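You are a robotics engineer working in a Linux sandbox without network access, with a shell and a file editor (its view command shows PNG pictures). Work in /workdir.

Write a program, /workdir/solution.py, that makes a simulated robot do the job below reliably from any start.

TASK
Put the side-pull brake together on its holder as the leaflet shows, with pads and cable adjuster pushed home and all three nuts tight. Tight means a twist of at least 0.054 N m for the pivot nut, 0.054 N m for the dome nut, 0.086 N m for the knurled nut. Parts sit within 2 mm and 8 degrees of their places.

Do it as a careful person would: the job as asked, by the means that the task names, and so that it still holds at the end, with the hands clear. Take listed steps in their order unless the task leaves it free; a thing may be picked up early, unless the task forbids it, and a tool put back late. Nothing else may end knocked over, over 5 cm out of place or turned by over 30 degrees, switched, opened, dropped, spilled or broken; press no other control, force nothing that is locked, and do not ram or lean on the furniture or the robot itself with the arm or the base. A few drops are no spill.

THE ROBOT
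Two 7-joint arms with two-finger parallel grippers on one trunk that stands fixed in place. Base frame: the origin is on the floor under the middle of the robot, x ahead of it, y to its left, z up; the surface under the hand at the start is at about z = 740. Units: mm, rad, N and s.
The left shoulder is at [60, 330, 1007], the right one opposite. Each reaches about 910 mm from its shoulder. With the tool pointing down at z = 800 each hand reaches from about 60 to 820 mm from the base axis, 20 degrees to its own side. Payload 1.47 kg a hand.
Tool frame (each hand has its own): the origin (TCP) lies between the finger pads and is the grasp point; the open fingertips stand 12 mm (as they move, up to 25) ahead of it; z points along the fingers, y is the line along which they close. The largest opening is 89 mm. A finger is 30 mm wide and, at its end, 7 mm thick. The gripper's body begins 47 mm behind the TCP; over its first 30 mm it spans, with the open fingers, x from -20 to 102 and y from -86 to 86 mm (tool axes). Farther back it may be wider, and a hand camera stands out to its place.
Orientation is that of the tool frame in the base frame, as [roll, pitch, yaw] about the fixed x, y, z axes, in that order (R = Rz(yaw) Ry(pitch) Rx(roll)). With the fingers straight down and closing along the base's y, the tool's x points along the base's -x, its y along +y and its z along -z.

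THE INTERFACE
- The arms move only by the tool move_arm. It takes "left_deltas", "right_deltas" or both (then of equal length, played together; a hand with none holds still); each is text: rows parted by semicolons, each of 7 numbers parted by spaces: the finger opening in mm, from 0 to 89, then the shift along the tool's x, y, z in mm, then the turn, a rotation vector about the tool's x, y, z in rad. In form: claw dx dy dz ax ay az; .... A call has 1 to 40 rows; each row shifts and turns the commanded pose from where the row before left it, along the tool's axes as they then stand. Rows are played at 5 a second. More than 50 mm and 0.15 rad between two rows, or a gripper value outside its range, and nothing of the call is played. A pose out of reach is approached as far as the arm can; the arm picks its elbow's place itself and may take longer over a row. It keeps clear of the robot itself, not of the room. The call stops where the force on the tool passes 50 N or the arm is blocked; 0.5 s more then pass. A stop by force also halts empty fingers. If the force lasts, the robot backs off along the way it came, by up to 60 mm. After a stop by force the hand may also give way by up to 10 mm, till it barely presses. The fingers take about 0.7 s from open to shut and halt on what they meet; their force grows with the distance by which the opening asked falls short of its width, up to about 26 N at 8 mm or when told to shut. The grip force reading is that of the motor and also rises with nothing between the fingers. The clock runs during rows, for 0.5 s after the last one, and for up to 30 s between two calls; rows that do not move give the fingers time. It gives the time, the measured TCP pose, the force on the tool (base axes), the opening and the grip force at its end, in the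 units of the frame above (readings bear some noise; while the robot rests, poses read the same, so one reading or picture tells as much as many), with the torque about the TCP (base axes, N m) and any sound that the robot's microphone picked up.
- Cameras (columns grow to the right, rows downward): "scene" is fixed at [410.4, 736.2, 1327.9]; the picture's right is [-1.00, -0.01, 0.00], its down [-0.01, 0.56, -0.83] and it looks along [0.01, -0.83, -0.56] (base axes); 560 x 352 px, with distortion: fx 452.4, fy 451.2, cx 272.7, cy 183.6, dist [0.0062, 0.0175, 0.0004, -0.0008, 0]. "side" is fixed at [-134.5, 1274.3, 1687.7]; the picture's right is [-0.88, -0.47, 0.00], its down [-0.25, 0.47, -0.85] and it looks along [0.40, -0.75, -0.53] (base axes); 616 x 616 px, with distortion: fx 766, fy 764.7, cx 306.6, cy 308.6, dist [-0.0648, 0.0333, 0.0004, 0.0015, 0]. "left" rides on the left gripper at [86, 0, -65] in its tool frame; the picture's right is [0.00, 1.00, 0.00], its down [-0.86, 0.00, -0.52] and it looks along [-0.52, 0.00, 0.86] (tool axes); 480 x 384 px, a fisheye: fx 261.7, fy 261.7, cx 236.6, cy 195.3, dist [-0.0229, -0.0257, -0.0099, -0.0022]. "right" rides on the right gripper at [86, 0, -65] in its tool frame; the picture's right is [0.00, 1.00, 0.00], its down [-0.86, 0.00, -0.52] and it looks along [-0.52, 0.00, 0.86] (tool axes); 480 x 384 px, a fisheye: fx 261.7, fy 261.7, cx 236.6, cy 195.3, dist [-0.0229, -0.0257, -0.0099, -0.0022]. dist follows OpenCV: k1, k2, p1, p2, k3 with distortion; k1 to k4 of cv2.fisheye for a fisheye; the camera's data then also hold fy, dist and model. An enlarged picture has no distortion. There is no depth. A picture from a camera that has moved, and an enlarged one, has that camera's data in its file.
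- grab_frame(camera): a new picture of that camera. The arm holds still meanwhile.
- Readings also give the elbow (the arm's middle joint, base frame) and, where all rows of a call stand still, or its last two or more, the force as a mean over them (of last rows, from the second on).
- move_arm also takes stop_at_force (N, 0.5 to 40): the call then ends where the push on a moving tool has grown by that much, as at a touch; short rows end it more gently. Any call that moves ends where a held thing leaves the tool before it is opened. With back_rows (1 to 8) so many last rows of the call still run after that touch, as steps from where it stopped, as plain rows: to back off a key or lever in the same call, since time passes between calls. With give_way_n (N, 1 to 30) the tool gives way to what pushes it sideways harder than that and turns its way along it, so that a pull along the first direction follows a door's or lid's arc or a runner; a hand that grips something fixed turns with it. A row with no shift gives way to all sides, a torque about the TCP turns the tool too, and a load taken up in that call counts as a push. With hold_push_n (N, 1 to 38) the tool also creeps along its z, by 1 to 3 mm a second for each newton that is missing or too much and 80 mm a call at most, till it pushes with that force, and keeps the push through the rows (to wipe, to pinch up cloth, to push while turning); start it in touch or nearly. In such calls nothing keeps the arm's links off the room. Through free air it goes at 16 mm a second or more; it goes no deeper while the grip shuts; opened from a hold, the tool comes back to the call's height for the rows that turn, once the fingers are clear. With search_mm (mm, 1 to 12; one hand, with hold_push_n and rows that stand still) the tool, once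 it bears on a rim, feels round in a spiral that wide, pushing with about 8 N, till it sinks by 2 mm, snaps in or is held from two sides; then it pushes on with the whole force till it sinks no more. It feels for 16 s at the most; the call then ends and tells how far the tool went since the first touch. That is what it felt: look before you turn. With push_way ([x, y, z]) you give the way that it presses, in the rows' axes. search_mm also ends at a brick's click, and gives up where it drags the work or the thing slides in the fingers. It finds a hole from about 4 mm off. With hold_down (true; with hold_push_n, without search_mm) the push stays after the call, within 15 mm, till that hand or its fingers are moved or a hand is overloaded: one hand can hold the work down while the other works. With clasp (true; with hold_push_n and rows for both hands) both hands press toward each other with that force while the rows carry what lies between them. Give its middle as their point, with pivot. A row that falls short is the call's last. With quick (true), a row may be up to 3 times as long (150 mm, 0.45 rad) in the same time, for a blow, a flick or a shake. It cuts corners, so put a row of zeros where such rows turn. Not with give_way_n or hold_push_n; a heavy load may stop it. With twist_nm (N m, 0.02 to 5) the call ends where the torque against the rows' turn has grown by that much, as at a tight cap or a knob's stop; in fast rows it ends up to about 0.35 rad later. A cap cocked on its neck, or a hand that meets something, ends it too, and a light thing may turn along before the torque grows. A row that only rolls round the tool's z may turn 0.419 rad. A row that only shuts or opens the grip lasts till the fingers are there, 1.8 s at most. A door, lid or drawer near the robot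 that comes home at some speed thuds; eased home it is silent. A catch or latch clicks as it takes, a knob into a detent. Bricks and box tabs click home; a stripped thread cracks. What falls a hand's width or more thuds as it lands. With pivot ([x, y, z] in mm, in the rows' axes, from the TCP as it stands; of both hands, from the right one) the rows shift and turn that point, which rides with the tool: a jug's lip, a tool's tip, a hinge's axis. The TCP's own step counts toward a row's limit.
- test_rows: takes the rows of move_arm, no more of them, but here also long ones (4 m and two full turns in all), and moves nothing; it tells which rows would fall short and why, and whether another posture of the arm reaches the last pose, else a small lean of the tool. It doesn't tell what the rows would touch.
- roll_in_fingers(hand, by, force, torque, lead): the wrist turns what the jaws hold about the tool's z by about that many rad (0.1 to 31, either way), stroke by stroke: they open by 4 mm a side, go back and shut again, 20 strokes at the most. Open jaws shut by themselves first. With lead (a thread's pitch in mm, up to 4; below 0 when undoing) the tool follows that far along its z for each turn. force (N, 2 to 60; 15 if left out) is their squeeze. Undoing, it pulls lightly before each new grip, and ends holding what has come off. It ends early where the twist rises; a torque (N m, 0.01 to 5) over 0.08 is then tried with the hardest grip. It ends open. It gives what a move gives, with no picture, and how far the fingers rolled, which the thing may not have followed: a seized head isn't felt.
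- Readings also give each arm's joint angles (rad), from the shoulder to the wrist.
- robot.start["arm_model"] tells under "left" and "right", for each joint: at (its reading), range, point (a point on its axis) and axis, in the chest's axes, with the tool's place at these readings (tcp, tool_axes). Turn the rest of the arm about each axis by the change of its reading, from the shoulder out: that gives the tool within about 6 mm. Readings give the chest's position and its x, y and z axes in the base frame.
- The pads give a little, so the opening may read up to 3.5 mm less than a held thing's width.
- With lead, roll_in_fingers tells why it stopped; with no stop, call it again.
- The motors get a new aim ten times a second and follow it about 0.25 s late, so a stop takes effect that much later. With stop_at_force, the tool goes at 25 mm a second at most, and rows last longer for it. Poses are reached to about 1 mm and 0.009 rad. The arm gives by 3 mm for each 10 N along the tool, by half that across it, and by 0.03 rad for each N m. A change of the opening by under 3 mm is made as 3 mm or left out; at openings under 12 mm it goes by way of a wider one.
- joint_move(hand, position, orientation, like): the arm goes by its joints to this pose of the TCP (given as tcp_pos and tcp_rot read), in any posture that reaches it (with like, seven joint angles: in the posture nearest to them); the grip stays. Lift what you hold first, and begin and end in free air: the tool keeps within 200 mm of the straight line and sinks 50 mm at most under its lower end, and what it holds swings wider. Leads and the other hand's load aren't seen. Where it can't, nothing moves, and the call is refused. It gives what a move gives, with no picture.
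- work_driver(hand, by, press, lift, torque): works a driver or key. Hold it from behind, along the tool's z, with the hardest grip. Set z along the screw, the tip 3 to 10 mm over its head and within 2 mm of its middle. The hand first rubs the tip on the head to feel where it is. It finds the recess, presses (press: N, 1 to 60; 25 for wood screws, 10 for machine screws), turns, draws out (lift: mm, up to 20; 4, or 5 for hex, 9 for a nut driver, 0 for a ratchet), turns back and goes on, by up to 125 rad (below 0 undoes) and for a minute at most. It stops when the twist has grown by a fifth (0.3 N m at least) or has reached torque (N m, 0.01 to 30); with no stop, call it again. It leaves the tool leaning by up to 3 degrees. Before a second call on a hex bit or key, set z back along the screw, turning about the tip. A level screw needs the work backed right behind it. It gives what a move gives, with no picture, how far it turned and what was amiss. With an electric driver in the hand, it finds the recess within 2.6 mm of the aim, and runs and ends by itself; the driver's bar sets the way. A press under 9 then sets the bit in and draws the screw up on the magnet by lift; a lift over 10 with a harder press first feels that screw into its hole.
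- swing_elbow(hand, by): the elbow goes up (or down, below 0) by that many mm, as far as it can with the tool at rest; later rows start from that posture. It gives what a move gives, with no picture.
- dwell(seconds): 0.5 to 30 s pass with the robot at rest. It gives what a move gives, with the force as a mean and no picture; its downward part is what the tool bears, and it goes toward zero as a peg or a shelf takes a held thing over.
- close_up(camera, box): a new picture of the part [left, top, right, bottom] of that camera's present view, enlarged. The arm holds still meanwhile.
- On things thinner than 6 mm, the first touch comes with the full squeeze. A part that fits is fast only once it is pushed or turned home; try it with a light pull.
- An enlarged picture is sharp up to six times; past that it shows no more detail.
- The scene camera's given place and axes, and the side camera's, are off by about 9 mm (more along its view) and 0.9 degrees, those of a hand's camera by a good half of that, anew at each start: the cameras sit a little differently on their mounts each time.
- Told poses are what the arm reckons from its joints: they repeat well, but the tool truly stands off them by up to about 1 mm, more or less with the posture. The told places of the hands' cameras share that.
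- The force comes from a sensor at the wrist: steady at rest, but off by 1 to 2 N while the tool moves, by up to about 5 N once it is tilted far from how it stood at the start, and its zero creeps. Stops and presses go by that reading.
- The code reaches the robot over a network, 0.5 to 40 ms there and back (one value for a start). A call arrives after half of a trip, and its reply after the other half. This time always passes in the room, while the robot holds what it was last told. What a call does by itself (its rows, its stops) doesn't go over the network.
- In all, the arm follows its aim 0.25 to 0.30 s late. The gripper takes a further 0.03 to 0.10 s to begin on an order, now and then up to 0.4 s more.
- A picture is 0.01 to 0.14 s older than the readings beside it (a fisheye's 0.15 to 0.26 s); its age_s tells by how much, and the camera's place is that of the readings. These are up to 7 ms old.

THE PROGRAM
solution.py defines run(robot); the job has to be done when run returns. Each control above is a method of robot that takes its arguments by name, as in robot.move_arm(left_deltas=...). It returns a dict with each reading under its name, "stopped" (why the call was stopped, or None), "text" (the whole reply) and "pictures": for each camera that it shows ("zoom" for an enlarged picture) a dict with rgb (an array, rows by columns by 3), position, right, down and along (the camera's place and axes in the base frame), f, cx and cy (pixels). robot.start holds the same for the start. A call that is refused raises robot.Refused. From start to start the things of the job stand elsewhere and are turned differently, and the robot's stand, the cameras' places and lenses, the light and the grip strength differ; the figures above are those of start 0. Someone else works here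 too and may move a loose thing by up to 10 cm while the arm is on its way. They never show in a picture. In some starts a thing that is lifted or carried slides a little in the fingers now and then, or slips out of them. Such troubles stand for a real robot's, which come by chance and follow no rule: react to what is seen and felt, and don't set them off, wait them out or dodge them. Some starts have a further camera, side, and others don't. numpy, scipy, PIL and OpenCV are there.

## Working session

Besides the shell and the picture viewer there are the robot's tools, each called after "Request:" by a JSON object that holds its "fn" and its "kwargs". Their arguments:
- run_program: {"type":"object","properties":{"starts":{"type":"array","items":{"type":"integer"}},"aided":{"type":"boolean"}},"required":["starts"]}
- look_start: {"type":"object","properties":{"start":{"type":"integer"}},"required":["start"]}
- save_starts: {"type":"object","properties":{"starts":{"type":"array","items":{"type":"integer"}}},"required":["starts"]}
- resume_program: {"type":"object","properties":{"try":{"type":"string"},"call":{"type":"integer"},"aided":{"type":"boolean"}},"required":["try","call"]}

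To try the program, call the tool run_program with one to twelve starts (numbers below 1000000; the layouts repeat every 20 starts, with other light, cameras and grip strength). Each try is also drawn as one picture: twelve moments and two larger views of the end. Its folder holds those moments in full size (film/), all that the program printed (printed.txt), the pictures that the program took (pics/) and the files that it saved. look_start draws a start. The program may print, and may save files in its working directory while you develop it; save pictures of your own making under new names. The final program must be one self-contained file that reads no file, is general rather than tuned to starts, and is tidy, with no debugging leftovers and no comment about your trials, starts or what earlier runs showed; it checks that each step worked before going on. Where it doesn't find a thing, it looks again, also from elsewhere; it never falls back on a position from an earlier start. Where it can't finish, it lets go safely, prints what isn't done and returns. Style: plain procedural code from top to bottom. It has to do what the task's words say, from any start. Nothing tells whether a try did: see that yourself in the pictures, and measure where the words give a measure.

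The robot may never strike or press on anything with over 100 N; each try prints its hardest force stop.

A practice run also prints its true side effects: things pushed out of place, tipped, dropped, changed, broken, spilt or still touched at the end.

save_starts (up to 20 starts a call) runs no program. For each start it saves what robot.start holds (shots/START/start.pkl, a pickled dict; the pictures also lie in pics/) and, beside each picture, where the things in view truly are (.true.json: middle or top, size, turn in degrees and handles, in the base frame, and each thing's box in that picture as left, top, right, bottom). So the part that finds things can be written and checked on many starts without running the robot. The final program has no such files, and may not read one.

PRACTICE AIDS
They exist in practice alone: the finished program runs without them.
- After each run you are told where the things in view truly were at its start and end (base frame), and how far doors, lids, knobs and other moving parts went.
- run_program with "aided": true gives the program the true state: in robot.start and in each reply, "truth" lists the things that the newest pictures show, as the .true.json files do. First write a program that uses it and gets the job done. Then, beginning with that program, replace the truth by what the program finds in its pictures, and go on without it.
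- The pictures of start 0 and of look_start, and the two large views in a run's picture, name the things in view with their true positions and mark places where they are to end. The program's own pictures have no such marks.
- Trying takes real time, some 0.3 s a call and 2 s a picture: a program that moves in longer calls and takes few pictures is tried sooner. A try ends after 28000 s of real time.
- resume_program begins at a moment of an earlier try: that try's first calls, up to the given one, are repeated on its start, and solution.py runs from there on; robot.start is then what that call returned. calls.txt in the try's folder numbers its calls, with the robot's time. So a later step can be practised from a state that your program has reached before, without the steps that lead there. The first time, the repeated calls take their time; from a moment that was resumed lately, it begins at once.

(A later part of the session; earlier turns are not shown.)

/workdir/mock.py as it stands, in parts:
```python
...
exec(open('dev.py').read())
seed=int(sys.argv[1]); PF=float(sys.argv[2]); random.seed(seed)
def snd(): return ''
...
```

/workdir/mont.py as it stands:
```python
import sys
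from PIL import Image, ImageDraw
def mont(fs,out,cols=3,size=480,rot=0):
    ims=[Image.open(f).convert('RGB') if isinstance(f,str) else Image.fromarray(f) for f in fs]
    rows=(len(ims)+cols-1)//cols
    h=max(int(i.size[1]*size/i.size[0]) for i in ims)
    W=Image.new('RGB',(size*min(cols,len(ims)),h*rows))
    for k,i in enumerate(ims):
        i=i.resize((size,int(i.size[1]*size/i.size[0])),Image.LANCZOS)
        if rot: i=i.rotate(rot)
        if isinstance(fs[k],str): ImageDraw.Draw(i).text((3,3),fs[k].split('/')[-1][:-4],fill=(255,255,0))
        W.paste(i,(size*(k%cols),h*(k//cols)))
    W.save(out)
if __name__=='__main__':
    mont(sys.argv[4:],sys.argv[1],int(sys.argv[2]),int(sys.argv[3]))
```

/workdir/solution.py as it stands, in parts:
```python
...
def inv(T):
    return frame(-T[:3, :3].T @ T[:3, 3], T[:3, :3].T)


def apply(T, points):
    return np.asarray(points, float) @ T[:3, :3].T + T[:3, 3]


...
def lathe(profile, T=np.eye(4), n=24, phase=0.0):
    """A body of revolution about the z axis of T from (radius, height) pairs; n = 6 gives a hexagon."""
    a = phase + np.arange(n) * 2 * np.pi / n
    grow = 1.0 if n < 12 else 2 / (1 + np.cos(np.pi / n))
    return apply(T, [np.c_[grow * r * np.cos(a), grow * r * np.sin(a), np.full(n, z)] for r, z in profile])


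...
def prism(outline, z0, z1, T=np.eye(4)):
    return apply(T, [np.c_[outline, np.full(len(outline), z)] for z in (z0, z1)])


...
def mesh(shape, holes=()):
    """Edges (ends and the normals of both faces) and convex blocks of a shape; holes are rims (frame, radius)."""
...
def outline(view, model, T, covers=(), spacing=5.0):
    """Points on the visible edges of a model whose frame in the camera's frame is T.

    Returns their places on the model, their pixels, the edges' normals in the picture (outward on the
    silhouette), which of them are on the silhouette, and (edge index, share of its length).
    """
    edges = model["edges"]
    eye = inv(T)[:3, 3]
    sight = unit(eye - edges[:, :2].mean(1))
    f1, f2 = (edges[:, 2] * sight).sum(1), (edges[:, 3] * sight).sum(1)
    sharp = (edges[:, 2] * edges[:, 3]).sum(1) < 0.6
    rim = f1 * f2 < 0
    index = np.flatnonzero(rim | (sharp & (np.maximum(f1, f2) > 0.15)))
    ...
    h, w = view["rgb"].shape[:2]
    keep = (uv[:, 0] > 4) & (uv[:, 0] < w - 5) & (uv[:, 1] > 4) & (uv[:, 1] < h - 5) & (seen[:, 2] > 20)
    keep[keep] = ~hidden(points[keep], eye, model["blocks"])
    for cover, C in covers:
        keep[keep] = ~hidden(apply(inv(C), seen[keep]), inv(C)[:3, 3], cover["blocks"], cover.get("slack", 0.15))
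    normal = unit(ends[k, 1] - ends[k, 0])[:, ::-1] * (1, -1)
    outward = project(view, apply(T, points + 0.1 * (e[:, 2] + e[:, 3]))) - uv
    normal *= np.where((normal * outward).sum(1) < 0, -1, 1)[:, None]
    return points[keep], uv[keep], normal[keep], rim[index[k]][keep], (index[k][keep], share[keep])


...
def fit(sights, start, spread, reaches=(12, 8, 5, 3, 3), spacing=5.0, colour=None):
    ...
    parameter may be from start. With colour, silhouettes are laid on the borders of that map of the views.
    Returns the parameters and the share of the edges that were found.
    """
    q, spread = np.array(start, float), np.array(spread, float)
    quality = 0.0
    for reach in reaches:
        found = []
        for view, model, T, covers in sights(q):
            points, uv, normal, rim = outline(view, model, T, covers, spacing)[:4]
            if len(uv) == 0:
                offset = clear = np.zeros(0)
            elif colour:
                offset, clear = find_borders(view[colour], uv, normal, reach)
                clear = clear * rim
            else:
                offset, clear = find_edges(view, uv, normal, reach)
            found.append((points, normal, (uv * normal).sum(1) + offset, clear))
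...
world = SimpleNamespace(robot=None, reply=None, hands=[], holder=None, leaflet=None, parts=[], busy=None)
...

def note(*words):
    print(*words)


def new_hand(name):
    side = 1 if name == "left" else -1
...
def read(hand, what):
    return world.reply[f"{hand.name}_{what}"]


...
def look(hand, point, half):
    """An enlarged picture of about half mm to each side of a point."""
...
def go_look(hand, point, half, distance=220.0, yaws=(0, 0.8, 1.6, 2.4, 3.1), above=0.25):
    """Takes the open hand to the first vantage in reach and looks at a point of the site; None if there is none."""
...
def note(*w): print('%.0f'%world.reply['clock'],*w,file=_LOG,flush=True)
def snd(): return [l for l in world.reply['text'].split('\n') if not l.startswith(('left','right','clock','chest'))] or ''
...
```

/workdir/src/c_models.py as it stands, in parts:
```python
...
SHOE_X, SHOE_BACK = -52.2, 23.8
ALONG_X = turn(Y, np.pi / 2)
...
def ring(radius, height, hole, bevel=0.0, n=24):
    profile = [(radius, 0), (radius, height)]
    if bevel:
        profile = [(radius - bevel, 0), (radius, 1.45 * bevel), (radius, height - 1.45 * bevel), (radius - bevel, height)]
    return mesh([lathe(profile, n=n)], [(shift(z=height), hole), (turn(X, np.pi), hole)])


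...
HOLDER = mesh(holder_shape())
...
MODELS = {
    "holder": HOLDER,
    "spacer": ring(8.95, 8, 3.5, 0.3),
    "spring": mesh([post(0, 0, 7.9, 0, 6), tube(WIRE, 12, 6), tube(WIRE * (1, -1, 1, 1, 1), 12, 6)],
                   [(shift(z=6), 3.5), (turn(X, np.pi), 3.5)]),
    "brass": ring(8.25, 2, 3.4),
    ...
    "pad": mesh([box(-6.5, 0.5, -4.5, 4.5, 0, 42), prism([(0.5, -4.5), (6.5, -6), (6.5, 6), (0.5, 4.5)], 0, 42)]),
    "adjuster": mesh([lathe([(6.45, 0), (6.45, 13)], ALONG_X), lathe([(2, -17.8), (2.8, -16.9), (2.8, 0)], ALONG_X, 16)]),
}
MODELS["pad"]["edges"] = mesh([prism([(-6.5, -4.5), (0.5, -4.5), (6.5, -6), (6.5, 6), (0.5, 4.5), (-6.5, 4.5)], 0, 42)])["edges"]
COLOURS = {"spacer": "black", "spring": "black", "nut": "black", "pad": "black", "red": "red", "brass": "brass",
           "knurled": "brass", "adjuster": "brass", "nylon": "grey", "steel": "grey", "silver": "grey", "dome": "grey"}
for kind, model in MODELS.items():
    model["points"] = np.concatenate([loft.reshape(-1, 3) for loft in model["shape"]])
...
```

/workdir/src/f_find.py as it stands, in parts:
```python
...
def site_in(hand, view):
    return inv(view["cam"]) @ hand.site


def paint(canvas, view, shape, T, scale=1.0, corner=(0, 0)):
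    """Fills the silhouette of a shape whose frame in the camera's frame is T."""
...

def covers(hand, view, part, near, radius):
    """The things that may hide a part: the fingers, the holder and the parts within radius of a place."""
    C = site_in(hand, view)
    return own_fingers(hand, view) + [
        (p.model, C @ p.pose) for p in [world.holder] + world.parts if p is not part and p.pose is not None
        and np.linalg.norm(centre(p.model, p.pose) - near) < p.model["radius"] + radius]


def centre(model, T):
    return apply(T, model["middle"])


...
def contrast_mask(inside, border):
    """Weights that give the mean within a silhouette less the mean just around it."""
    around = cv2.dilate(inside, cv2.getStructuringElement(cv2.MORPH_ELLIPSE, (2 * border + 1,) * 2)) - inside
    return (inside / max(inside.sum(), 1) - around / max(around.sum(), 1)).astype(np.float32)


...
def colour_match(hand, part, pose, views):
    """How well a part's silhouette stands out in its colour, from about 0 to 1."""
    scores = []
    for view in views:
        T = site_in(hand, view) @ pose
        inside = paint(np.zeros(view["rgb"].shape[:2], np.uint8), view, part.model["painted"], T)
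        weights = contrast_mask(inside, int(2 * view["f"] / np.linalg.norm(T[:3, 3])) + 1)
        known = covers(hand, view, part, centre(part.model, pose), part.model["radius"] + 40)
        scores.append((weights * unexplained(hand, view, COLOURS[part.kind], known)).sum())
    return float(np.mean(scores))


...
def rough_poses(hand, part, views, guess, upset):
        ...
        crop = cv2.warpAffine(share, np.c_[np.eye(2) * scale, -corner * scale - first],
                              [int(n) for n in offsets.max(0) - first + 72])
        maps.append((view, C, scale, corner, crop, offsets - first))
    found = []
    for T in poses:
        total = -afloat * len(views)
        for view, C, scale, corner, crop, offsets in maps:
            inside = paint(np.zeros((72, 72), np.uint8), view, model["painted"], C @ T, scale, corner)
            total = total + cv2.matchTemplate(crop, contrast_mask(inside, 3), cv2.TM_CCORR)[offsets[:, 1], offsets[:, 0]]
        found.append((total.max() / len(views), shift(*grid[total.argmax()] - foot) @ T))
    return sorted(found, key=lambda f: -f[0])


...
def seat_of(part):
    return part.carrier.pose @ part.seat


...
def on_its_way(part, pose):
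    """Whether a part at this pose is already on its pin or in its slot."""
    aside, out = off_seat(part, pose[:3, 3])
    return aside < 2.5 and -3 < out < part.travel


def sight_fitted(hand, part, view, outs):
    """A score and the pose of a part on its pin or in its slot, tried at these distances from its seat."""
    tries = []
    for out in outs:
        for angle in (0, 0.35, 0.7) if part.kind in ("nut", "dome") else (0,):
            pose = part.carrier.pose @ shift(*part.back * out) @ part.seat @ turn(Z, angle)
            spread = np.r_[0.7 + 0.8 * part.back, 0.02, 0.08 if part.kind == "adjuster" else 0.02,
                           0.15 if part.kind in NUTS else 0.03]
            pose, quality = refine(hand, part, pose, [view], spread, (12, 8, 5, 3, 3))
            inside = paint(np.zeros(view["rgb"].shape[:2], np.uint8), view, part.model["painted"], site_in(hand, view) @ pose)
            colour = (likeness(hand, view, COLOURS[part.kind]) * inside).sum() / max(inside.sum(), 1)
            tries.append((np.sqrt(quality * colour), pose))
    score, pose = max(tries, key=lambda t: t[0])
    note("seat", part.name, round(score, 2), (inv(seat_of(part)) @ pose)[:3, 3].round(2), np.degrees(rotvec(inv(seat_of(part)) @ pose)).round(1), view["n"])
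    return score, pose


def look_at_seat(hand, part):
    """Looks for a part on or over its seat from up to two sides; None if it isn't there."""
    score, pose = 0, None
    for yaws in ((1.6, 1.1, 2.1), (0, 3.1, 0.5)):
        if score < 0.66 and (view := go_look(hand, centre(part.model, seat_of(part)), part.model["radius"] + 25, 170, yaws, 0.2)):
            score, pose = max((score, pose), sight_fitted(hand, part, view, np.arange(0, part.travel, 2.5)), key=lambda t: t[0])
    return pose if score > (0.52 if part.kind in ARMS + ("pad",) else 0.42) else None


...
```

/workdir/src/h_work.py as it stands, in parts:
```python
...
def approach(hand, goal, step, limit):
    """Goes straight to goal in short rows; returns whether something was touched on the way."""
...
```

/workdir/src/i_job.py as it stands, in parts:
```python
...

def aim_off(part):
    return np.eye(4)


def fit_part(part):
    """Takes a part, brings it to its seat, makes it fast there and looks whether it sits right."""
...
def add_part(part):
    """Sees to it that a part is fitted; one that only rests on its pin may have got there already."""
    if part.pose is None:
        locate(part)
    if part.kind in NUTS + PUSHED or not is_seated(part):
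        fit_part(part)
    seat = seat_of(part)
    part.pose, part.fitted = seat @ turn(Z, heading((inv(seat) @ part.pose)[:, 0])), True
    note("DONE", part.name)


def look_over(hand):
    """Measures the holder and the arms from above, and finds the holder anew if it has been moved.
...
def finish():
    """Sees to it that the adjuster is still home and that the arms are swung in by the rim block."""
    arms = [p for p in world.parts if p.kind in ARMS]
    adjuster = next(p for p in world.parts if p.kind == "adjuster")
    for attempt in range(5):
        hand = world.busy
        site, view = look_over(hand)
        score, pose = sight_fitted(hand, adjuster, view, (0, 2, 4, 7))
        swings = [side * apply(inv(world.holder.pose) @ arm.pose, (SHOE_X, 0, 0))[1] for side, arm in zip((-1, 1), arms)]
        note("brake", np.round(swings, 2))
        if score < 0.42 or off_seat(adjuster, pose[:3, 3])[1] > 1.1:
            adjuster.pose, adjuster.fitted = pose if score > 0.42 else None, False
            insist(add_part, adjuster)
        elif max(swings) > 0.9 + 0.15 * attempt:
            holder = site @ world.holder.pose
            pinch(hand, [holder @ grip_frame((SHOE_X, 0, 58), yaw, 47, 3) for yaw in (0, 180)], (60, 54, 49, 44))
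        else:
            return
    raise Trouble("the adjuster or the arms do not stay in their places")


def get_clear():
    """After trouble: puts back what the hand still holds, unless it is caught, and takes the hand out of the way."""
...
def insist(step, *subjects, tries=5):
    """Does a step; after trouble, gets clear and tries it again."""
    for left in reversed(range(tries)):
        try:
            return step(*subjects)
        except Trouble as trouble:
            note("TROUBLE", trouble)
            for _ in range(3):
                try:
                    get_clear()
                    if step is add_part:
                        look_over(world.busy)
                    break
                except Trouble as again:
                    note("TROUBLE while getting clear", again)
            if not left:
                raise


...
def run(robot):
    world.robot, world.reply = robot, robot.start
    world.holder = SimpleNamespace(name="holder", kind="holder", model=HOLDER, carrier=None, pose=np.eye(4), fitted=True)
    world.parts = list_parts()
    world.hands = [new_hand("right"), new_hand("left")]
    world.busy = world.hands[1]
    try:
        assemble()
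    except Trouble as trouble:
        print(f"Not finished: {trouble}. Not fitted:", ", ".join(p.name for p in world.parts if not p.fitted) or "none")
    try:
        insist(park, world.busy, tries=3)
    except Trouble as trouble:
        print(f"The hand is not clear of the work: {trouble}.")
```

```bash
cd /workdir && cat src/h_work.py
```

```text
# ---------------------------------------------------------------- taking and setting down

def approach(hand, goal, step, limit):
    """Goes straight to goal in short rows; returns whether something was touched on the way."""
    frames = path(hand, [goal], step, 0.02)
    stopped = play(hand, frames, stop_at_force=limit) if frames else None
    if stopped and "as much as was asked" not in stopped:
        raise Trouble(stopped)
    play(hand, [hand.aim] * 2)
    return bool(stopped)


def check_grip(plan, part):
    """Makes sure, after giving the fingers time, that they stand as far apart as the part is wide."""
    least = min(plan.gap - 3.5, 8) if part.kind in ARMS else plan.gap - 3.5
    for _ in range(2):
        if least < width(plan.hand) < plan.gap + 3:
            return
        set_fingers(plan.hand, 0)
    raise Trouble(f"the {part.name} is not in the fingers")


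def grasp(plan, part):
    """Closes the fingers on a part after a last look at it from just above."""
    hand, model, pose = plan.hand, part.model, plan.pose
    travel(hand, hand.site @ pose @ plan.grip @ shift(z=-HOVER), plan.opening)
    part.pose, part.last = None, centre(model, pose)
    view = look(hand, apply(hand.site, part.last), model["radius"] + 12)
    spread = (2, 2, 1, 0.02, 0.02, 0.03) if part.kind in ARMS else (2, 2, 1e-3, 1e-5, 1e-5, 0.04)
    if not on_its_way(part, pose):
        pose, score = judge(hand, part, pose, [view], spread, (22, 15, 10, 6, 4, 3))
        note("hover", part.name, round(score, 2), (centre(model, pose) - part.last).round(1), view["n"])
        if score < 0.38:
            raise Trouble(f"the {part.name} is not where it was")
    goal = hand.site @ pose @ plan.grip
    flat = part.kind in WASHERS and abs(apply(pose @ plan.grip, (0, 0, tip(plan.gap)))[2] - floor_at(part.last)) < 0.6
    move(hand, goal @ shift(z=-20))
    if not approach(hand, goal @ shift(z=-5), 3, 5):
        approach(hand, goal @ shift(z=2 * flat), 1, 3)
    miss = inv(goal) @ tool(hand)
    note("reached", flat, miss[:3, 3].round(2), force(hand))
    if miss[2, 3] < -2:
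        raise Trouble(f"the fingers could not get round the {part.name}")
    if flat:
        miss[2, 3] = 0
        play(hand, [hand.aim @ shift(z=0.8)] * 2)
    set_fingers(hand, 0)
    note("closed", width(hand), plan.gap, read(hand, "grasp_force"), force(hand))
    check_grip(plan, part)
    hand.cargo, hand.held, hand.source = part, inv(plan.grip @ shift(miss[0, 3], 0, miss[2, 3])), pose


def lift(plan, part):
    hand, zero = plan.hand, force(plan.hand)
    move(hand, raised(hand.aim, 5), step=2.5)
    if (force(hand) - zero)[2] < -8:
        hand.held = None
        raise Trouble(f"the {part.name} does not come loose")
    move(hand, raised(hand.aim, 30), step=10)
    check_grip(plan, part)


def let_go(hand):
    hand.held = None
    set_fingers(hand, width(hand) + 6)
    move(hand, hand.aim @ shift(z=-12), step=4)
    move(hand, hand.aim @ shift(z=-33), step=17)


def put_down(hand, part, pose):
    """Sets the held part down at a pose on the site, by touch."""
    goal = hand.site @ pose @ inv(hand.held)
    travel(hand, raised(goal, 14))
    touched = approach(hand, raised(goal, -1.5), 1.2, 3)
    note("put down", touched, (tool(hand) - goal)[:3, 3].round(1), force(hand))
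    part.last = centre(part.model, pose)
    let_go(hand)


def take(part):
    """Grips a part so that it can be fitted; one that lies on its side or is hemmed in is first set down anew."""
    choices = [(fitting_plans, 40), (turning_plans, 40), (shifting_plans, 40)]
    for attempt in range(4):
        if part.pose is None:
            locate(part)
        if on_its_way(part, part.pose):
            planners = choices[:1]
        else:
            planners = choices if attempt else [(fitting_plans, 14), (turning_plans, 20), (shifting_plans, 15)] + choices
        if not (plan := next(filter(None, (choose(part, *planner) for planner in planners)), None)):
            part.pose, part.last = None, centre(part.model, part.pose)
            break
        grasp(plan, part)
        if plan.fits:
            return plan
        lift(plan, part)
        put_down(plan.hand, part, plan.goal)
    raise Trouble(f"the {part.name} cannot be gripped as it lies")


# ---------------------------------------------------------------- fitting

def carry_along(thing, pose):
    """Notes a new pose for a thing and for all that is fitted to it."""
    for part in world.parts:
        if part.fitted and part.carrier is thing:
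            carry_along(part, pose @ inv(thing.pose) @ part.pose)
    thing.pose = pose


def sight_held(hand, part, view):
    """Measures how a part sits in the fingers, and searches more widely if it has slid."""
    pivot = Z * (tip(width(hand)) - 3)

    def held(q):
        return shift(*pivot) @ nudge(q) @ shift(*-pivot) @ hand.held

    def attempt(start, spread):
        return fit(lambda q: [(view, part.model, inv(hand.mount) @ held(q), own_fingers(hand, view))], start, spread,
                   (16, 11, 7, 5, 3, 3), 4)

    # Only the arms are held so far from their middle that they can swivel.
    arm = part.kind in ARMS
    spread = (1.5, 1, 1.5, 0.05, 0.05, 0.04) if arm else (1.5, 1, 1e-3, 0.01, 0.01 if part.kind in NUTS else 0.05, 0.04)
    q, quality = attempt(np.zeros(6), spread)
    note("held", part.name, q[:3].round(2), np.degrees(q[3:]).round(1), round(quality, 2), view["n"])
    if quality < (0.56 if arm else 0.5):
        starts = [(x, 0, 0) for x in (-8, -5, -2.5, 2.5, 5, 8)]
        if arm:
            starts = [*product((-8, -4, 4, 8), [0], (0, -0.2, 0.2)), *product([0], (0, 4), np.linspace(-0.45, 0.45, 7))]
            spread = (2, 1, 2, 0.05, 0.12, 0.05)
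        tries = [attempt((x, 0, z, 0, pitch, 0), spread) for x, z, pitch in starts]
        q, quality = max(tries + [(q, quality + 0.08)], key=lambda t: t[1])
        note("  wider", q[:3].round(2), np.degrees(q[3:]).round(1), round(quality, 2))
    hand.held = held(q)


def sight_holder(hand, view, hiding=()):
    """Measures where the holder stands and how the arms are swung; returns the site's frame as the view has it."""
    things = [world.holder] + [p for p in world.parts if p.fitted]
    arms = [p for p in things if p.kind in ARMS]
    C, H, hiding = site_in(hand, view), world.holder.pose, own_fingers(hand, view) + list(hiding)

    def swung(p, r):
        """The change of a thing's pose, in the holder's frame."""
        for k, arm in enumerate(arms):
            if p is arm or p.carrier is arm:
                return shift(*r[6 + 3 * k:8 + 3 * k]) @ turn(Z, r[8 + 3 * k])
        return np.eye(4)

    def sights(r):
        frames = [C @ H @ nudge(r) @ swung(p, r) @ inv(H) @ p.pose for p in things]
        return [(view, p.model, T, hiding + [(o.model, U) for o, U in zip(things, frames) if o is not p])
                for p, T in zip(things, frames)]

    spread = np.r_[2, 2, 0.4, 0.002, 0.002, 0.01, [0.2, 0.2, 0.015] * len(arms)]
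    r, quality = fit(sights, 0 * spread, spread, (18, 12, 8, 5, 3, 3))
    if quality < 0.3:
        note("holder lost", round(quality, 2), view["n"])
        raise Trouble("the holder is not where it was")
    for arm in arms:
        carry_along(arm, H @ swung(arm, r) @ inv(H) @ arm.pose)
    carry_along(world.holder, H @ shift(*r[:2]) @ turn(Z, r[5]))
    note("holder", r[:3].round(2), round(quality, 2), "at", world.holder.pose[:2, 3].round(1), np.degrees(heading(world.holder.pose[:, 0])).round(1), "arms", [(np.degrees(heading((inv(world.holder.pose) @ a.pose)[:, 0])).round(1), (inv(world.holder.pose) @ a.pose)[:2, 3].round(1)) for a in arms])
    return hand.site @ H @ nudge(r) @ inv(world.holder.pose)


def advance(hand, way, goal, step, limit):
    """Goes along way as far as goal or till something is felt; returns what is left."""
    approach(hand, shift(*way * (way @ (goal - hand.aim)[:3, 3])) @ hand.aim, step, limit)
    note("advance", round(way @ (goal - tool(hand))[:3, 3], 2), force(hand))
    return way @ (goal - tool(hand))[:3, 3]


def feel_on(hand, way, goal, zero):
    """Feels round for the pin or the slot and pushes on along way once it is found; returns what is left to goal."""
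    play(hand, [hand.aim], hold_push_n=3 if hand.cargo.kind in ARMS else 5, search_mm=3,
         push_way=(way @ hand.aim[:3, :3]).round(3).tolist())
    hand.aim = shift(*(zero - force(hand)) / STIFFNESS) @ tool(hand)
    note("feel", round(way @ (goal - tool(hand))[:3, 3], 2), (force(hand) - zero).round(1), snd())
    return way @ (goal - tool(hand))[:3, 3]


def slide_home(hand, way, seated, zero):
    """Slides a part that has entered on to its seat; returns what is left."""
    left = way @ (seated - tool(hand))[:3, 3]
    if left > 5:
        advance(hand, way, shift(*-way * 3) @ seated, 2, 6)
    if left > 0.5 and (left := advance(hand, way, seated, 0.8, 3)) > 2.5:
        left = feel_on(hand, way, seated, zero)
    return left


def has_swivelled(hand, part):
    """Whether a held part has turned in the fingers since it was last measured."""
    before = hand.held
    sight_held(hand, part, look(hand, (tool(hand) @ before)[:3, 3], 70))
    return np.linalg.norm(rotvec(inv(before) @ hand.held)) > 0.12


def guide_in(plan, part):
    """Brings a held part onto its seat, or a nut onto the start of its thread.

    Returns the tool's frame once the part is seated, and the force reading in free air.
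    """
    hand, back = plan.hand, part.back
    rest, site = inv(part.carrier.pose) @ plan.goal, hand.site
    outside = part.travel - back @ (rest - part.seat)[:3, 3]
    depth = min(FREE_ENTRY.get(part.kind, 6.5), outside)

    def tool_at(out):
        return site @ part.carrier.pose @ shift(*back * (outside + out)) @ rest @ inv(hand.held)

    travel(hand, raised(tool_at(9), 2))
    for _ in range(3):
        check_grip(plan, part)
        mouth = (tool_at(0) @ hand.held)[:3, 3]
        view = look(hand, mouth + Z * (6 if part.kind == "pad" else -6), 70 if part.kind in ARMS else 45)
        sight_held(hand, part, view)
        if lean_of(tool_at(0)) > 15:
            raise Trouble(f"the {part.name} has turned in the fingers")
        site = sight_holder(hand, view, [(part.model, inv(hand.mount) @ hand.held)])
        way = -(site @ part.carrier.pose)[:3, :3] @ back
        move(hand, aim_off(part) @ tool_at(3.5), step=5)
        zero, goal, seated, above = force(hand), tool_at(-depth - 0.5), tool_at(-outside), tool_at(8)
        note("above", (inv(tool_at(0)) @ tool(hand))[:3, 3].round(2))
        left, slipped = advance(hand, way, goal, 0.8, 3), False
        if left > 2 or part.kind == "dome":
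            left = feel_on(hand, way, goal, zero)
            slipped = part.kind in ARMS and has_swivelled(hand, part)
        note("entry", (inv(tool_at(0)) @ tool(hand))[:3, 3].round(2), force(hand))
        if left < 2 and not slipped and (left > -2 if part.kind in NUTS else slide_home(hand, way, seated, zero) < 5):
            return seated, zero
        advance(hand, -way, above, 2, 8)
    raise Trouble(f"the {part.name} does not go in")


def press_down(hand, newtons, zero):
    """Pushes down with a force while evening out side forces, and eases off again."""
    trail = [hand.aim]
    for _ in range(14):
        push = force(hand) - zero
        if push[2] >= newtons:
            break
        deeper = min((newtons + 1.5 - push[2]) / STIFFNESS[2], 4 if push[2] > 2 else 2)
        play(hand, [shift(*0.7 * push[:2] / STIFFNESS[:2], -deeper) @ hand.aim] * 2)
        note("  press", (force(hand) - zero).round(1), (inv(hand.site) @ tool(hand))[:3, 3].round(1), snd())
        trail.append(hand.aim)
    play(hand, trail[-1:] * 2 + trail[::-1] + trail[:1])


def push_pad(hand, top):
    """Pushes a pad home with the shut fingertips; top is the middle of its upper end."""
    goal = stance(top + Z * tip(0), yaw_of(hand, hand.aim))
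    hand.opening = 0.0
    move(hand, raised(goal, 9))
    zero = force(hand)
    approach(hand, raised(goal, -4), 1, 3)
    note("top", (tool(hand) - goal)[:3, 3].round(1))
    if (tool(hand) - goal)[2, 3] > -2.5:
        press_down(hand, 30, zero)
    move(hand, raised(hand.aim, 12), step=6)
    hand.opening = 30.0
    move(hand, raised(hand.aim, 28))


def pinch(hand, grips, openings):
    """Lowers the open fingers in the handiest of some tool frames, and takes them through openings there."""
    goal = min(grips, key=lambda T: awkwardness(hand, T))
    travel(hand, raised(goal, 16), openings[0])
    if not approach(hand, goal, 1.5, 3):
        for opening in (*openings[1:], openings[0]):
            set_fingers(hand, opening)
            note("  pinch", opening, width(hand), (inv(goal) @ tool(hand))[:3, 3].round(1), force(hand))
    move(hand, raised(hand.aim, 30), step=10)


# ---------------------------------------------------------------- turning nuts

def twist(hand):
    return read(hand, "moment")[2]


def wrist_range(hand):
    """The least and the greatest yaw to which the hand can turn where it stands."""
    here, now = hand.aim[:3, 3], yaw_of(hand, hand.aim)
    low, high = (next((yaw for yaw in np.linspace(far, now, 7) if reachable(hand, [stance(here, yaw + spare)])), now)
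                 for far, spare in zip(sorted((0.1 * hand.side, 4.6 * hand.side)), (-0.2, 0.15)))
    note("range", round(low, 1), round(high, 1))
    if high - low < 1.4:
        raise Trouble("the wrist has no room to turn")
    return low, high


def past_adjuster(hand, low, high):
    """The widest part of a range of yaws in which the adjuster's shank stays between the fingers' corners."""
    middles = heading((hand.site @ world.holder.pose)[:, 0]) + np.pi * np.arange(-2, 3)
    return max(((max(low, m - 0.6), min(high, m + 0.6)) for m in middles), key=lambda s: round(s[1] - s[0], 1))


def stroke(hand, start, axis, yaw_end, drop, step, limit):
    """Turns the gripped nut clockwise about a point of its axis, following its thread by at most drop mm.

    Returns whether the turn was cut short.
    """
    span = yaw_of(hand, start) - yaw_end
    angles = [0, *np.arange(0.14, span - 0.02, step), span] if span > 0.02 else [0]
    frames = [shift(*axis - Z * min(a / (2 * np.pi), drop)) @ turn(Z, -a) @ shift(*-axis) @ start for a in angles]
    return bool(play(hand, frames, twist_nm=limit))


def wrench(hand, yaw_end, enough, rest):
    """Turns on in small steps till two readings of the twist are enough or it dies away; returns the lesser."""
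    at, yaw, twists = hand.aim[:3, 3], yaw_of(hand, hand.aim), [0, twist(hand) - rest]
    while len(twists) < (16 if max(twists) > 0.04 else 7) and sorted(twists)[-2] < enough:
        if twists[-1] < enough:
            yaw -= 0.05
        if yaw < yaw_end:
            break
        play(hand, [stance(at, yaw)] * 2)
        twists.append(twist(hand) - rest)
    note("  wrench", np.round(twists[1:], 2), round(enough, 3), width(hand))
    return sorted(twists)[-2]


def screw_down(plan, part, seated, zero):
    """Turns a nut that sits on its thread, stroke by stroke, till it is tight.

    The round knurled nut slips in the fingers once it is snug; it is then worked tight in a number of slow passes.
    """
    hand, wanted, knurled = plan.hand, TIGHT[part.kind], part.kind == "knurled"
    loose, period, margin = (plan.gap + 4, 0.05, wanted) if knurled else (plan.gap + 6, np.pi / 3, 0.06)
    start, axis = hand.aim, np.r_[(seated @ hand.held)[:2, 3], hand.aim[2, 3]]
    whole, rests, passes, turned, snug = wrist_range(hand), [twist(hand)], [], 0.0, False
    hand.held, part.last = None, centre(part.model, seat_of(part))

    def above():
        return max(axis[2] - seated[2, 3] + 0.2, 0)

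    def yaws():
        return past_adjuster(hand, *whole) if knurled and above() < 4.8 else whole

    while turned < 2 * np.pi * (part.travel + 2):
        low, rest = yaws()[0], np.median(rests[-5:])
        pace = (0.4, 0.12) if knurled else (0.4, 0.1) if above() > 1.8 else (0.14, 0.06)
        cut_short = stroke(hand, start, axis, yaw_of(hand, start) if snug else low, above(), *pace)
        note("stroke", cut_short, round(turned, 1), round(above(), 1), (force(hand) - zero).round(1), round(twist(hand) - rest, 2), width(hand), snd() and snd()[0][:70])
        if snug or cut_short or twist(hand) - rest > 0.04:
            most = wrench(hand, low - 0.11, wanted + margin, rest)
            if snug := knurled and most > 0.04:
                passes.append(most)
            elif most >= wanted + margin:
                note("TIGHT", part.name, round(most, 2), "turns", round((turned + yaw_of(hand, start) - yaw_of(hand, hand.aim)) / 6.283, 2), round(above(), 1))
                return
            elif most > wanted:
                margin *= 0.7
            if sum(passes) > (8 if max(passes, default=0) > wanted else 20) * wanted:
                note("TIGHT", part.name, np.round(passes, 2), "turns", round(turned / 6.283, 2))
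                if max(passes) <= wanted:
                    print(f"The {part.name} slips in the fingers before it shows the twist asked for.")
                return
        yaw = yaw_of(hand, hand.aim)
        made = max(yaw_of(hand, start) - yaw, 0)
        turned += max(made, 0.5)
        axis[2] -= min(made / (2 * np.pi), above())
        back = np.floor((yaws()[1] - yaw) / period) * period
        frames = [stance(axis, yaw + s * back) for s in (*np.linspace(0, 1, int(abs(back) / 0.38) + 2), 1, 1, 1)]
        play(hand, [hand.aim] + frames, [loose] * len(frames) + [0])
        check_grip(plan, part)
        rests.append(twist(hand))
        axis[:2] += 0.5 * ((force(hand) - zero) / STIFFNESS)[:2]
        start = stance(axis, yaw + back)
    raise Trouble(f"the {part.name} does not come tight")
```

```bash
cd /workdir && cat dev.py | head -40; for s in 1 2 3; do timeout 170 python3 mock.py $s 0.0 2>&1 | tail -3; done
```

```text
import pickle,json,glob,sys
for _f in sorted(glob.glob('/workdir/src/[a-y]_*.py')): exec(compile(open(_f).read(),_f,'exec'))
from PIL import Image
from mont import mont
np.set_printoptions(precision=2,suppress=True,linewidth=160)
def told(z):
    R=np.c_[z['right'],z['down'],z['along']]; u,_,v=np.linalg.svd(R)
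    return frame(z['position'],u@v)
def loadv(f):
    z=json.load(open(f+'.json')); z['rgb']=np.array(Image.open(f+'.png').convert('RGB')); z['told']=told(z); z['cam']=z['told']; return z
def loadp(f):
    P=pickle.load(open(f,'rb'))
    for z in P: z['told']=told(z); z['cam']=z['told']
    return P
def draw(view,items,scale=1,img=None,crop=False):
    im=cv2.resize(view['rgb'],None,fx=scale,fy=scale,interpolation=cv2.INTER_CUBIC) if img is None else img
    U=[]
    for it in items:
        model,T=it[:2]; covers=it[2] if len(it)>2 else ()
        uv=outline(view,model,T,covers,4/scale)[1]; U.append(uv)
        for u in uv:
            x,y=np.round((u+0.5)*scale-0.5).astype(int); im[y:y+1,x:x+1]=(0,255,0)
            if scale==1: im[y:y+1,x:x+2]=(0,255,0)
    if crop:
        U=np.concatenate(U)*scale; lo=U.min(0);hi=U.max(0);c=(lo+hi)/2;r=(hi-lo).max()/2+15
        im=cv2.getRectSubPix(im,(int(2*r),int(2*r)),(float(int(c[0]))+.5,float(int(c[1]))+.5))
    return im
def fitshape(build,p0,ps,sights,q0,qs,reaches=(10,7,5,4,3,3,3),spacing=4,verbose=True):
    """joint fit of shape params p (dict of arrays) and pose params q; sights(q)->[(view,key,T,covers)], build(p)->{key:model}"""
    keys=list(p0); sizes=[np.size(p0[k]) for k in keys]
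    flat=lambda d:np.concatenate([np.broadcast_to(np.array(d[k],float),np.shape(p0[k])).ravel() for k in keys])
    def un(v):
        o={};i=0
        for k,n in zip(keys,sizes): o[k]=v[i:i+n].reshape(np.shape(p0[k])) if np.ndim(p0[k]) else v[i]; i+=n
        return o
    x0=np.r_[flat(p0),q0]; sp=np.r_[flat({k:ps.get(k,ps.get('*',1.0)) for k in keys}),qs]; n=sum(sizes); x=x0.copy()
    for reach in reaches:
        M=build(un(x[:n])); found=[]
        for view,key,T,covers in sights(x[n:]):
            pts,uv,nr,rim,(ei,sh)=outline(view,M[key],T,covers,spacing)
955 seat cable adjuster 0.89 [0. 0. 0.] [0. 0. 0.] 0
955 brake [0.63 0.63]
clock 958.5000000000537
955 seat cable adjuster 0.89 [0. 0. 0.] [0. 0. 0.] 0
955 brake [0.63 0.63]
clock 958.5000000000537
955 seat cable adjuster 0.89 [0. 0. 0.] [0. 0. 0.] 0
955 brake [0.63 0.63]
clock 958.5000000000537
```

```bash
cd /workdir && grep -n "note(" src/*.py | awk -F: '{print $1":"$2}' | tr '\n' ' '; python3 -c "import pyflakes" ; python3 -c "import pycodestyle"; awk 'length>120 && !/note\(/ {print FILENAME": "FNR": "length}' src/*.py
```

```text
src/d_motion.py:16 src/d_motion.py:191 src/d_motion.py:211 src/e_look.py:142 src/f_find.py:218 src/f_find.py:228 src/f_find.py:249 src/f_find.py:265 src/f_find.py:299 src/g_plan.py:259 src/g_plan.py:261 src/h_work.py:34 src/h_work.py:43 src/h_work.py:50 src/h_work.py:77 src/h_work.py:128 src/h_work.py:136 src/h_work.py:161 src/h_work.py:166 src/h_work.py:173 src/h_work.py:182 src/h_work.py:228 src/h_work.py:233 src/h_work.py:249 src/h_work.py:261 src/h_work.py:276 src/h_work.py:291 src/h_work.py:324 src/h_work.py:349 src/h_work.py:355 src/h_work.py:360 src/i_job.py:82 src/i_job.py:109 src/i_job.py:142 src/i_job.py:150 src/c_models.py: 68: 122
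src/c_models.py: 106: 122
src/c_models.py: 108: 129
src/f_find.py: 138: 121
src/f_find.py: 295: 126
src/f_find.py: 307: 130
src/f_find.py: 308: 128
src/h_work.py: 91: 121
src/i_job.py: 108: 121
src/i_job.py: 172: 121Traceback (most recent call last):
  File "<string>", line 1, in <module>
    import pyflakes
ModuleNotFoundError: No module named 'pyflakes'
Traceback (most recent call last):
  File "<string>", line 1, in <module>
    import pycodestyle
ModuleNotFoundError: No module named 'pycodestyle'
```

```bash
cd /workdir && cp -r src src_bak_1130 && python3 - <<'E'
import re
def sub(f,a,b):
    s=open('src/'+f).read(); assert s.count(a)==1,(f,a,s.count(a)); open('src/'+f,'w').write(s.replace(a,b))
sub('c_models.py','''        profile = [(radius - bevel, 0), (radius, 1.45 * bevel), (radius, height - 1.45 * bevel), (radius - bevel, height)]
''','''        profile = [(radius - bevel, 0), (radius, 1.45 * bevel),
                   (radius, height - 1.45 * bevel), (radius - bevel, height)]
''')
sub('c_models.py','''    "adjuster": mesh([lathe([(6.45, 0), (6.45, 13)], ALONG_X), lathe([(2, -17.8), (2.8, -16.9), (2.8, 0)], ALONG_X, 16)]),
}
MODELS["pad"]["edges"] = mesh([prism([(-6.5, -4.5), (0.5, -4.5), (6.5, -6), (6.5, 6), (0.5, 4.5), (-6.5, 4.5)], 0, 42)])["edges"]
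''','''    "adjuster": mesh([lathe([(6.45, 0), (6.45, 13)], ALONG_X),
                      lathe([(2, -17.8), (2.8, -16.9), (2.8, 0)], ALONG_X, 16)]),
}
PAD_SECTION = [(-6.5, -4.5), (0.5, -4.5), (6.5, -6), (6.5, 6), (0.5, 4.5), (-6.5, 4.5)]
MODELS["pad"]["edges"] = mesh([prism(PAD_SECTION, 0, 42)])["edges"]
''')
sub('f_find.py','''            total = total + cv2.matchTemplate(crop, contrast_mask(inside, 3), cv2.TM_CCORR)[offsets[:, 1], offsets[:, 0]]
''','''            match = cv2.matchTemplate(crop, contrast_mask(inside, 3), cv2.TM_CCORR)
            total = total + match[offsets[:, 1], offsets[:, 0]]
''')
sub('f_find.py','''            inside = paint(np.zeros(view["rgb"].shape[:2], np.uint8), view, part.model["painted"], site_in(hand, view) @ pose)
''','''            inside = silhouette(view, part.model["painted"], site_in(hand, view) @ pose)
''')
sub('f_find.py','''        inside = paint(np.zeros(view["rgb"].shape[:2], np.uint8), view, part.model["painted"], T)
''','''        inside = silhouette(view, part.model["painted"], T)
''')
sub('f_find.py','''def covers(hand, view, part, near, radius):''','''def silhouette(view, shape, T):
    return paint(np.zeros(view["rgb"].shape[:2], np.uint8), view, shape, T)


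def covers(hand, view, part, near, radius):''')
sub('f_find.py','''    score, pose = 0, None
    for yaws in ((1.6, 1.1, 2.1), (0, 3.1, 0.5)):
        if score < 0.66 and (view := go_look(hand, centre(part.model, seat_of(part)), part.model["radius"] + 25, 170, yaws, 0.2)):
            score, pose = max((score, pose), sight_fitted(hand, part, view, np.arange(0, part.travel, 2.5)), key=lambda t: t[0])
''','''    score, pose, middle, outs = 0, None, centre(part.model, seat_of(part)), np.arange(0, part.travel, 2.5)
    for yaws in ((1.6, 1.1, 2.1), (0, 3.1, 0.5)):
        if score < 0.66 and (view := go_look(hand, middle, part.model["radius"] + 25, 170, yaws, 0.2)):
            score, pose = max((score, pose), sight_fitted(hand, part, view, outs), key=lambda t: t[0])
''')
sub('h_work.py','''        if on_its_way(part, part.pose):
            planners = choices[:1]
        else:
            planners = choices if attempt else [(fitting_plans, 14), (turning_plans, 20), (shifting_plans, 15)] + choices
''','''        if on_its_way(part, part.pose):
            planners = choices[:1]
        else:
            planners = choices if attempt else handy + choices
''')
sub('h_work.py','''    choices = [(fitting_plans, 40), (turning_plans, 40), (shifting_plans, 40)]
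''','''    handy = [(fitting_plans, 14), (turning_plans, 20), (shifting_plans, 15)]
    choices = [(fitting_plans, 40), (turning_plans, 40), (shifting_plans, 40)]
''')
sub('i_job.py','''        swings = [side * apply(inv(world.holder.pose) @ arm.pose, (SHOE_X, 0, 0))[1] for side, arm in zip((-1, 1), arms)]
''','''        swings = [side * apply(inv(world.holder.pose) @ arm.pose, (SHOE_X, 0, 0))[1]
                  for side, arm in zip((-1, 1), arms)]
''')
sub('i_job.py','''    world.holder = SimpleNamespace(name="holder", kind="holder", model=HOLDER, carrier=None, pose=np.eye(4), fitted=True)
''','''    world.holder = SimpleNamespace(name="holder", kind="holder", model=HOLDER, carrier=None, pose=np.eye(4),
                                   fitted=True)
''')
E
cat > final.py <<'E'
"""Builds the clean solution.py from src/."""
import ast,glob,re,sys,builtins
s=''.join(open(f).read() for f in sorted(glob.glob('/workdir/src/[a-y]_*.py')))
def sub(a,b,n=1):
    global s
    assert s.count(a)==n,(a,s.count(a)); s=s.replace(a,b)
sub('def note(*words):\n    print(*words)\n\n\n','')
sub('def aim_off(part):\n    return np.eye(4)\n\n\n','')
sub('aim_off(part) @ ','')
sub('''        except Trouble as trouble:
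            note("TROUBLE", trouble)
            for _ in range(3):
                try:
                    get_clear()
                    if step is add_part:
                        look_over(world.busy)
                    break
                except Trouble as again:
                    note("TROUBLE while getting clear", again)
            if not left:
                raise
''','''        except Trouble as trouble:
            print(f"Trouble: {trouble}.")
            for _ in range(3):
                with suppress(Trouble):
                    get_clear()
                    if step is add_part:
                        look_over(world.busy)
                    break
            if not left:
                raise
''')
sub('    note("DONE", part.name)\n','    print(f"The {part.name} is fitted.")\n')
s=re.sub(r'(?m)^ *note\(.*\)\n','',s)
sub('touched = approach(','approach(')
sub(", which of them are on the silhouette, and (edge index, share of its length).",") and which of them are on the silhouette."[1:])
sub(", rim[index[k]][keep], (index[k][keep], share[keep])",", rim[index[k]][keep]")
sub("covers, spacing)[:4]","covers, spacing)")
s='''"""Puts a side-pull brake together on its holder.

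The hand cameras find the holder and the parts by laying their outlines on the edges in the pictures. Each part, in
the leaflet's order, is gripped, measured in the fingers, guided onto its seat by sight and touch, pushed home or
screwed tight, and looked at again. A step that goes wrong raises Trouble and is tried anew from a fresh look.
"""

'''+s
for w in ('note(','snd(','["n"]','aim_off'): assert w not in s,w
t=ast.parse(s)
# unused names
used={n.id for n in ast.walk(t) if isinstance(n,ast.Name) and isinstance(n.ctx,ast.Load)}
top=set()
for n in t.body:
    if isinstance(n,(ast.FunctionDef,ast.ClassDef)): top.add(n.name)
    elif isinstance(n,(ast.Import,ast.ImportFrom)): top|={(a.asname or a.name) for a in n.names}
    else: top|={m.id for m in ast.walk(n) if isinstance(m,ast.Name) and isinstance(m.ctx,ast.Store)}
print('unused top',top-used-{'run'})
for f in t.body:
    if isinstance(f,ast.FunctionDef):
        st={m.id for m in ast.walk(f) if isinstance(m,ast.Name) and isinstance(m.ctx,ast.Store)}|{a.arg for a in ast.walk(f) if isinstance(a,ast.arg)}|{h.name for h in ast.walk(f) if isinstance(h,ast.ExceptHandler) and h.name}|{g.name for g in ast.walk(f) if isinstance(g,ast.FunctionDef) and g is not f}
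        ld={m.id for m in ast.walk(f) if isinstance(m,ast.Name) and isinstance(m.ctx,ast.Load)}
        if st-ld-{'_'}: print('unused in',f.name,st-ld-{'_'})
        if ld-st-top-set(dir(builtins)): print('UNDEFINED in',f.name,ld-st-top-set(dir(builtins)))
for i,l in enumerate(s.split('\n')):
    if len(l)>120: print('long',i+1,len(l))
open(sys.argv[1] if len(sys.argv)>1 else '/workdir/solution.py','w').write(s)
print(len(s.split('\n')),'lines')
E
python3 final.py && grep -n -A8 "^def outline" solution.py; sed -n 1,22p solution.py
```

```text
unused top set()
2017 lines
187:def outline(view, model, T, covers=(), spacing=5.0):
188-    """Points on the visible edges of a model whose frame in the camera's frame is T.
189-
190-    Returns their places on the model, their pixels, the edges' normals in the picture (outward on the
191-    silhouette) and which of them are on the silhouette.
192-    """
193-    edges = model["edges"]
194-    eye = inv(T)[:3, 3]
195-    sight = unit(eye - edges[:, :2].mean(1))
"""Puts a side-pull brake together on its holder.

The hand cameras find the holder and the parts by laying their outlines on the edges in the pictures. Each part, in
the leaflet's order, is gripped, measured in the fingers, guided onto its seat by sight and touch, pushed home or
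screwed tight, and looked at again. A step that goes wrong raises Trouble and is tried anew from a fresh look.
"""

from contextlib import suppress
from functools import lru_cache
from itertools import count, product
from types import SimpleNamespace

import numpy as np
import cv2
from scipy.interpolate import CubicSpline
from scipy.spatial.transform import Rotation

X, Y, Z = np.eye(3)


# ---------------------------------------------------------------- frames
```

```bash
cd /workdir && sed -i "s|^seed=int(sys.argv\[1\])|import os\nif os.environ.get('FINAL'): exec(open('solution.py').read())\nseed=int(sys.argv[1])|" mock.py && (for a in "1 0.05" "2 0.1" "3 0.2"; do FINAL=1 timeout 180 python3 mock.py $a 2>&1 | tail -4; done > m0.txt &  for a in "4 0.05" "5 0.15" "6 0.3"; do FINAL=1 timeout 180 python3 mock.py $a 2>&1 | tail -4; done > m1.txt; wait); cat m0.txt m1.txt
```

```text
The cable washer is fitted.
Trouble: the knurled nut is not in the fingers.
The knurled nut is fitted.
clock 1042.5000000000684
Trouble: the cable adjuster cannot be gripped as it lies.
Trouble: the cable adjuster cannot be gripped as it lies.
Not finished: the cable adjuster cannot be gripped as it lies. Not fitted: cable adjuster, cable washer, knurled nut
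clock 1291.300000000118
Trouble: the first brass washer is not where it was.
Trouble: the holder is not where it was.
Not finished: the holder is not where it was. Not fitted: first brass washer, red arm, nylon washer, silver arm, second brass washer, pivot nut, dome nut, red arm's pad, silver arm's pad, cable adjuster, cable washer, knurled nut
clock 499.09999999998524
The cable washer is fitted.
Trouble: the knurled nut is not in the fingers.
The knurled nut is fitted.
clock 1139.3000000000852
Trouble: the holder could not be seen from all round.
Trouble: the camera could not be calibrated.
Not finished: the camera could not be calibrated. Not fitted: pivot spacer, return spring, first brass washer, red arm, nylon washer, silver arm, second brass washer, pivot nut, dome nut, red arm's pad, silver arm's pad, cable adjuster, cable washer, knurled nut
clock 32.399999999999935
Trouble: force.
Trouble: the pivot spacer is not where it was.
Not finished: the pivot spacer is not where it was. Not fitted: pivot spacer, return spring, first brass washer, red arm, nylon washer, silver arm, second brass washer, pivot nut, dome nut, red arm's pad, silver arm's pad, cable adjuster, cable washer, knurled nut
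clock 241.5999999999957
```

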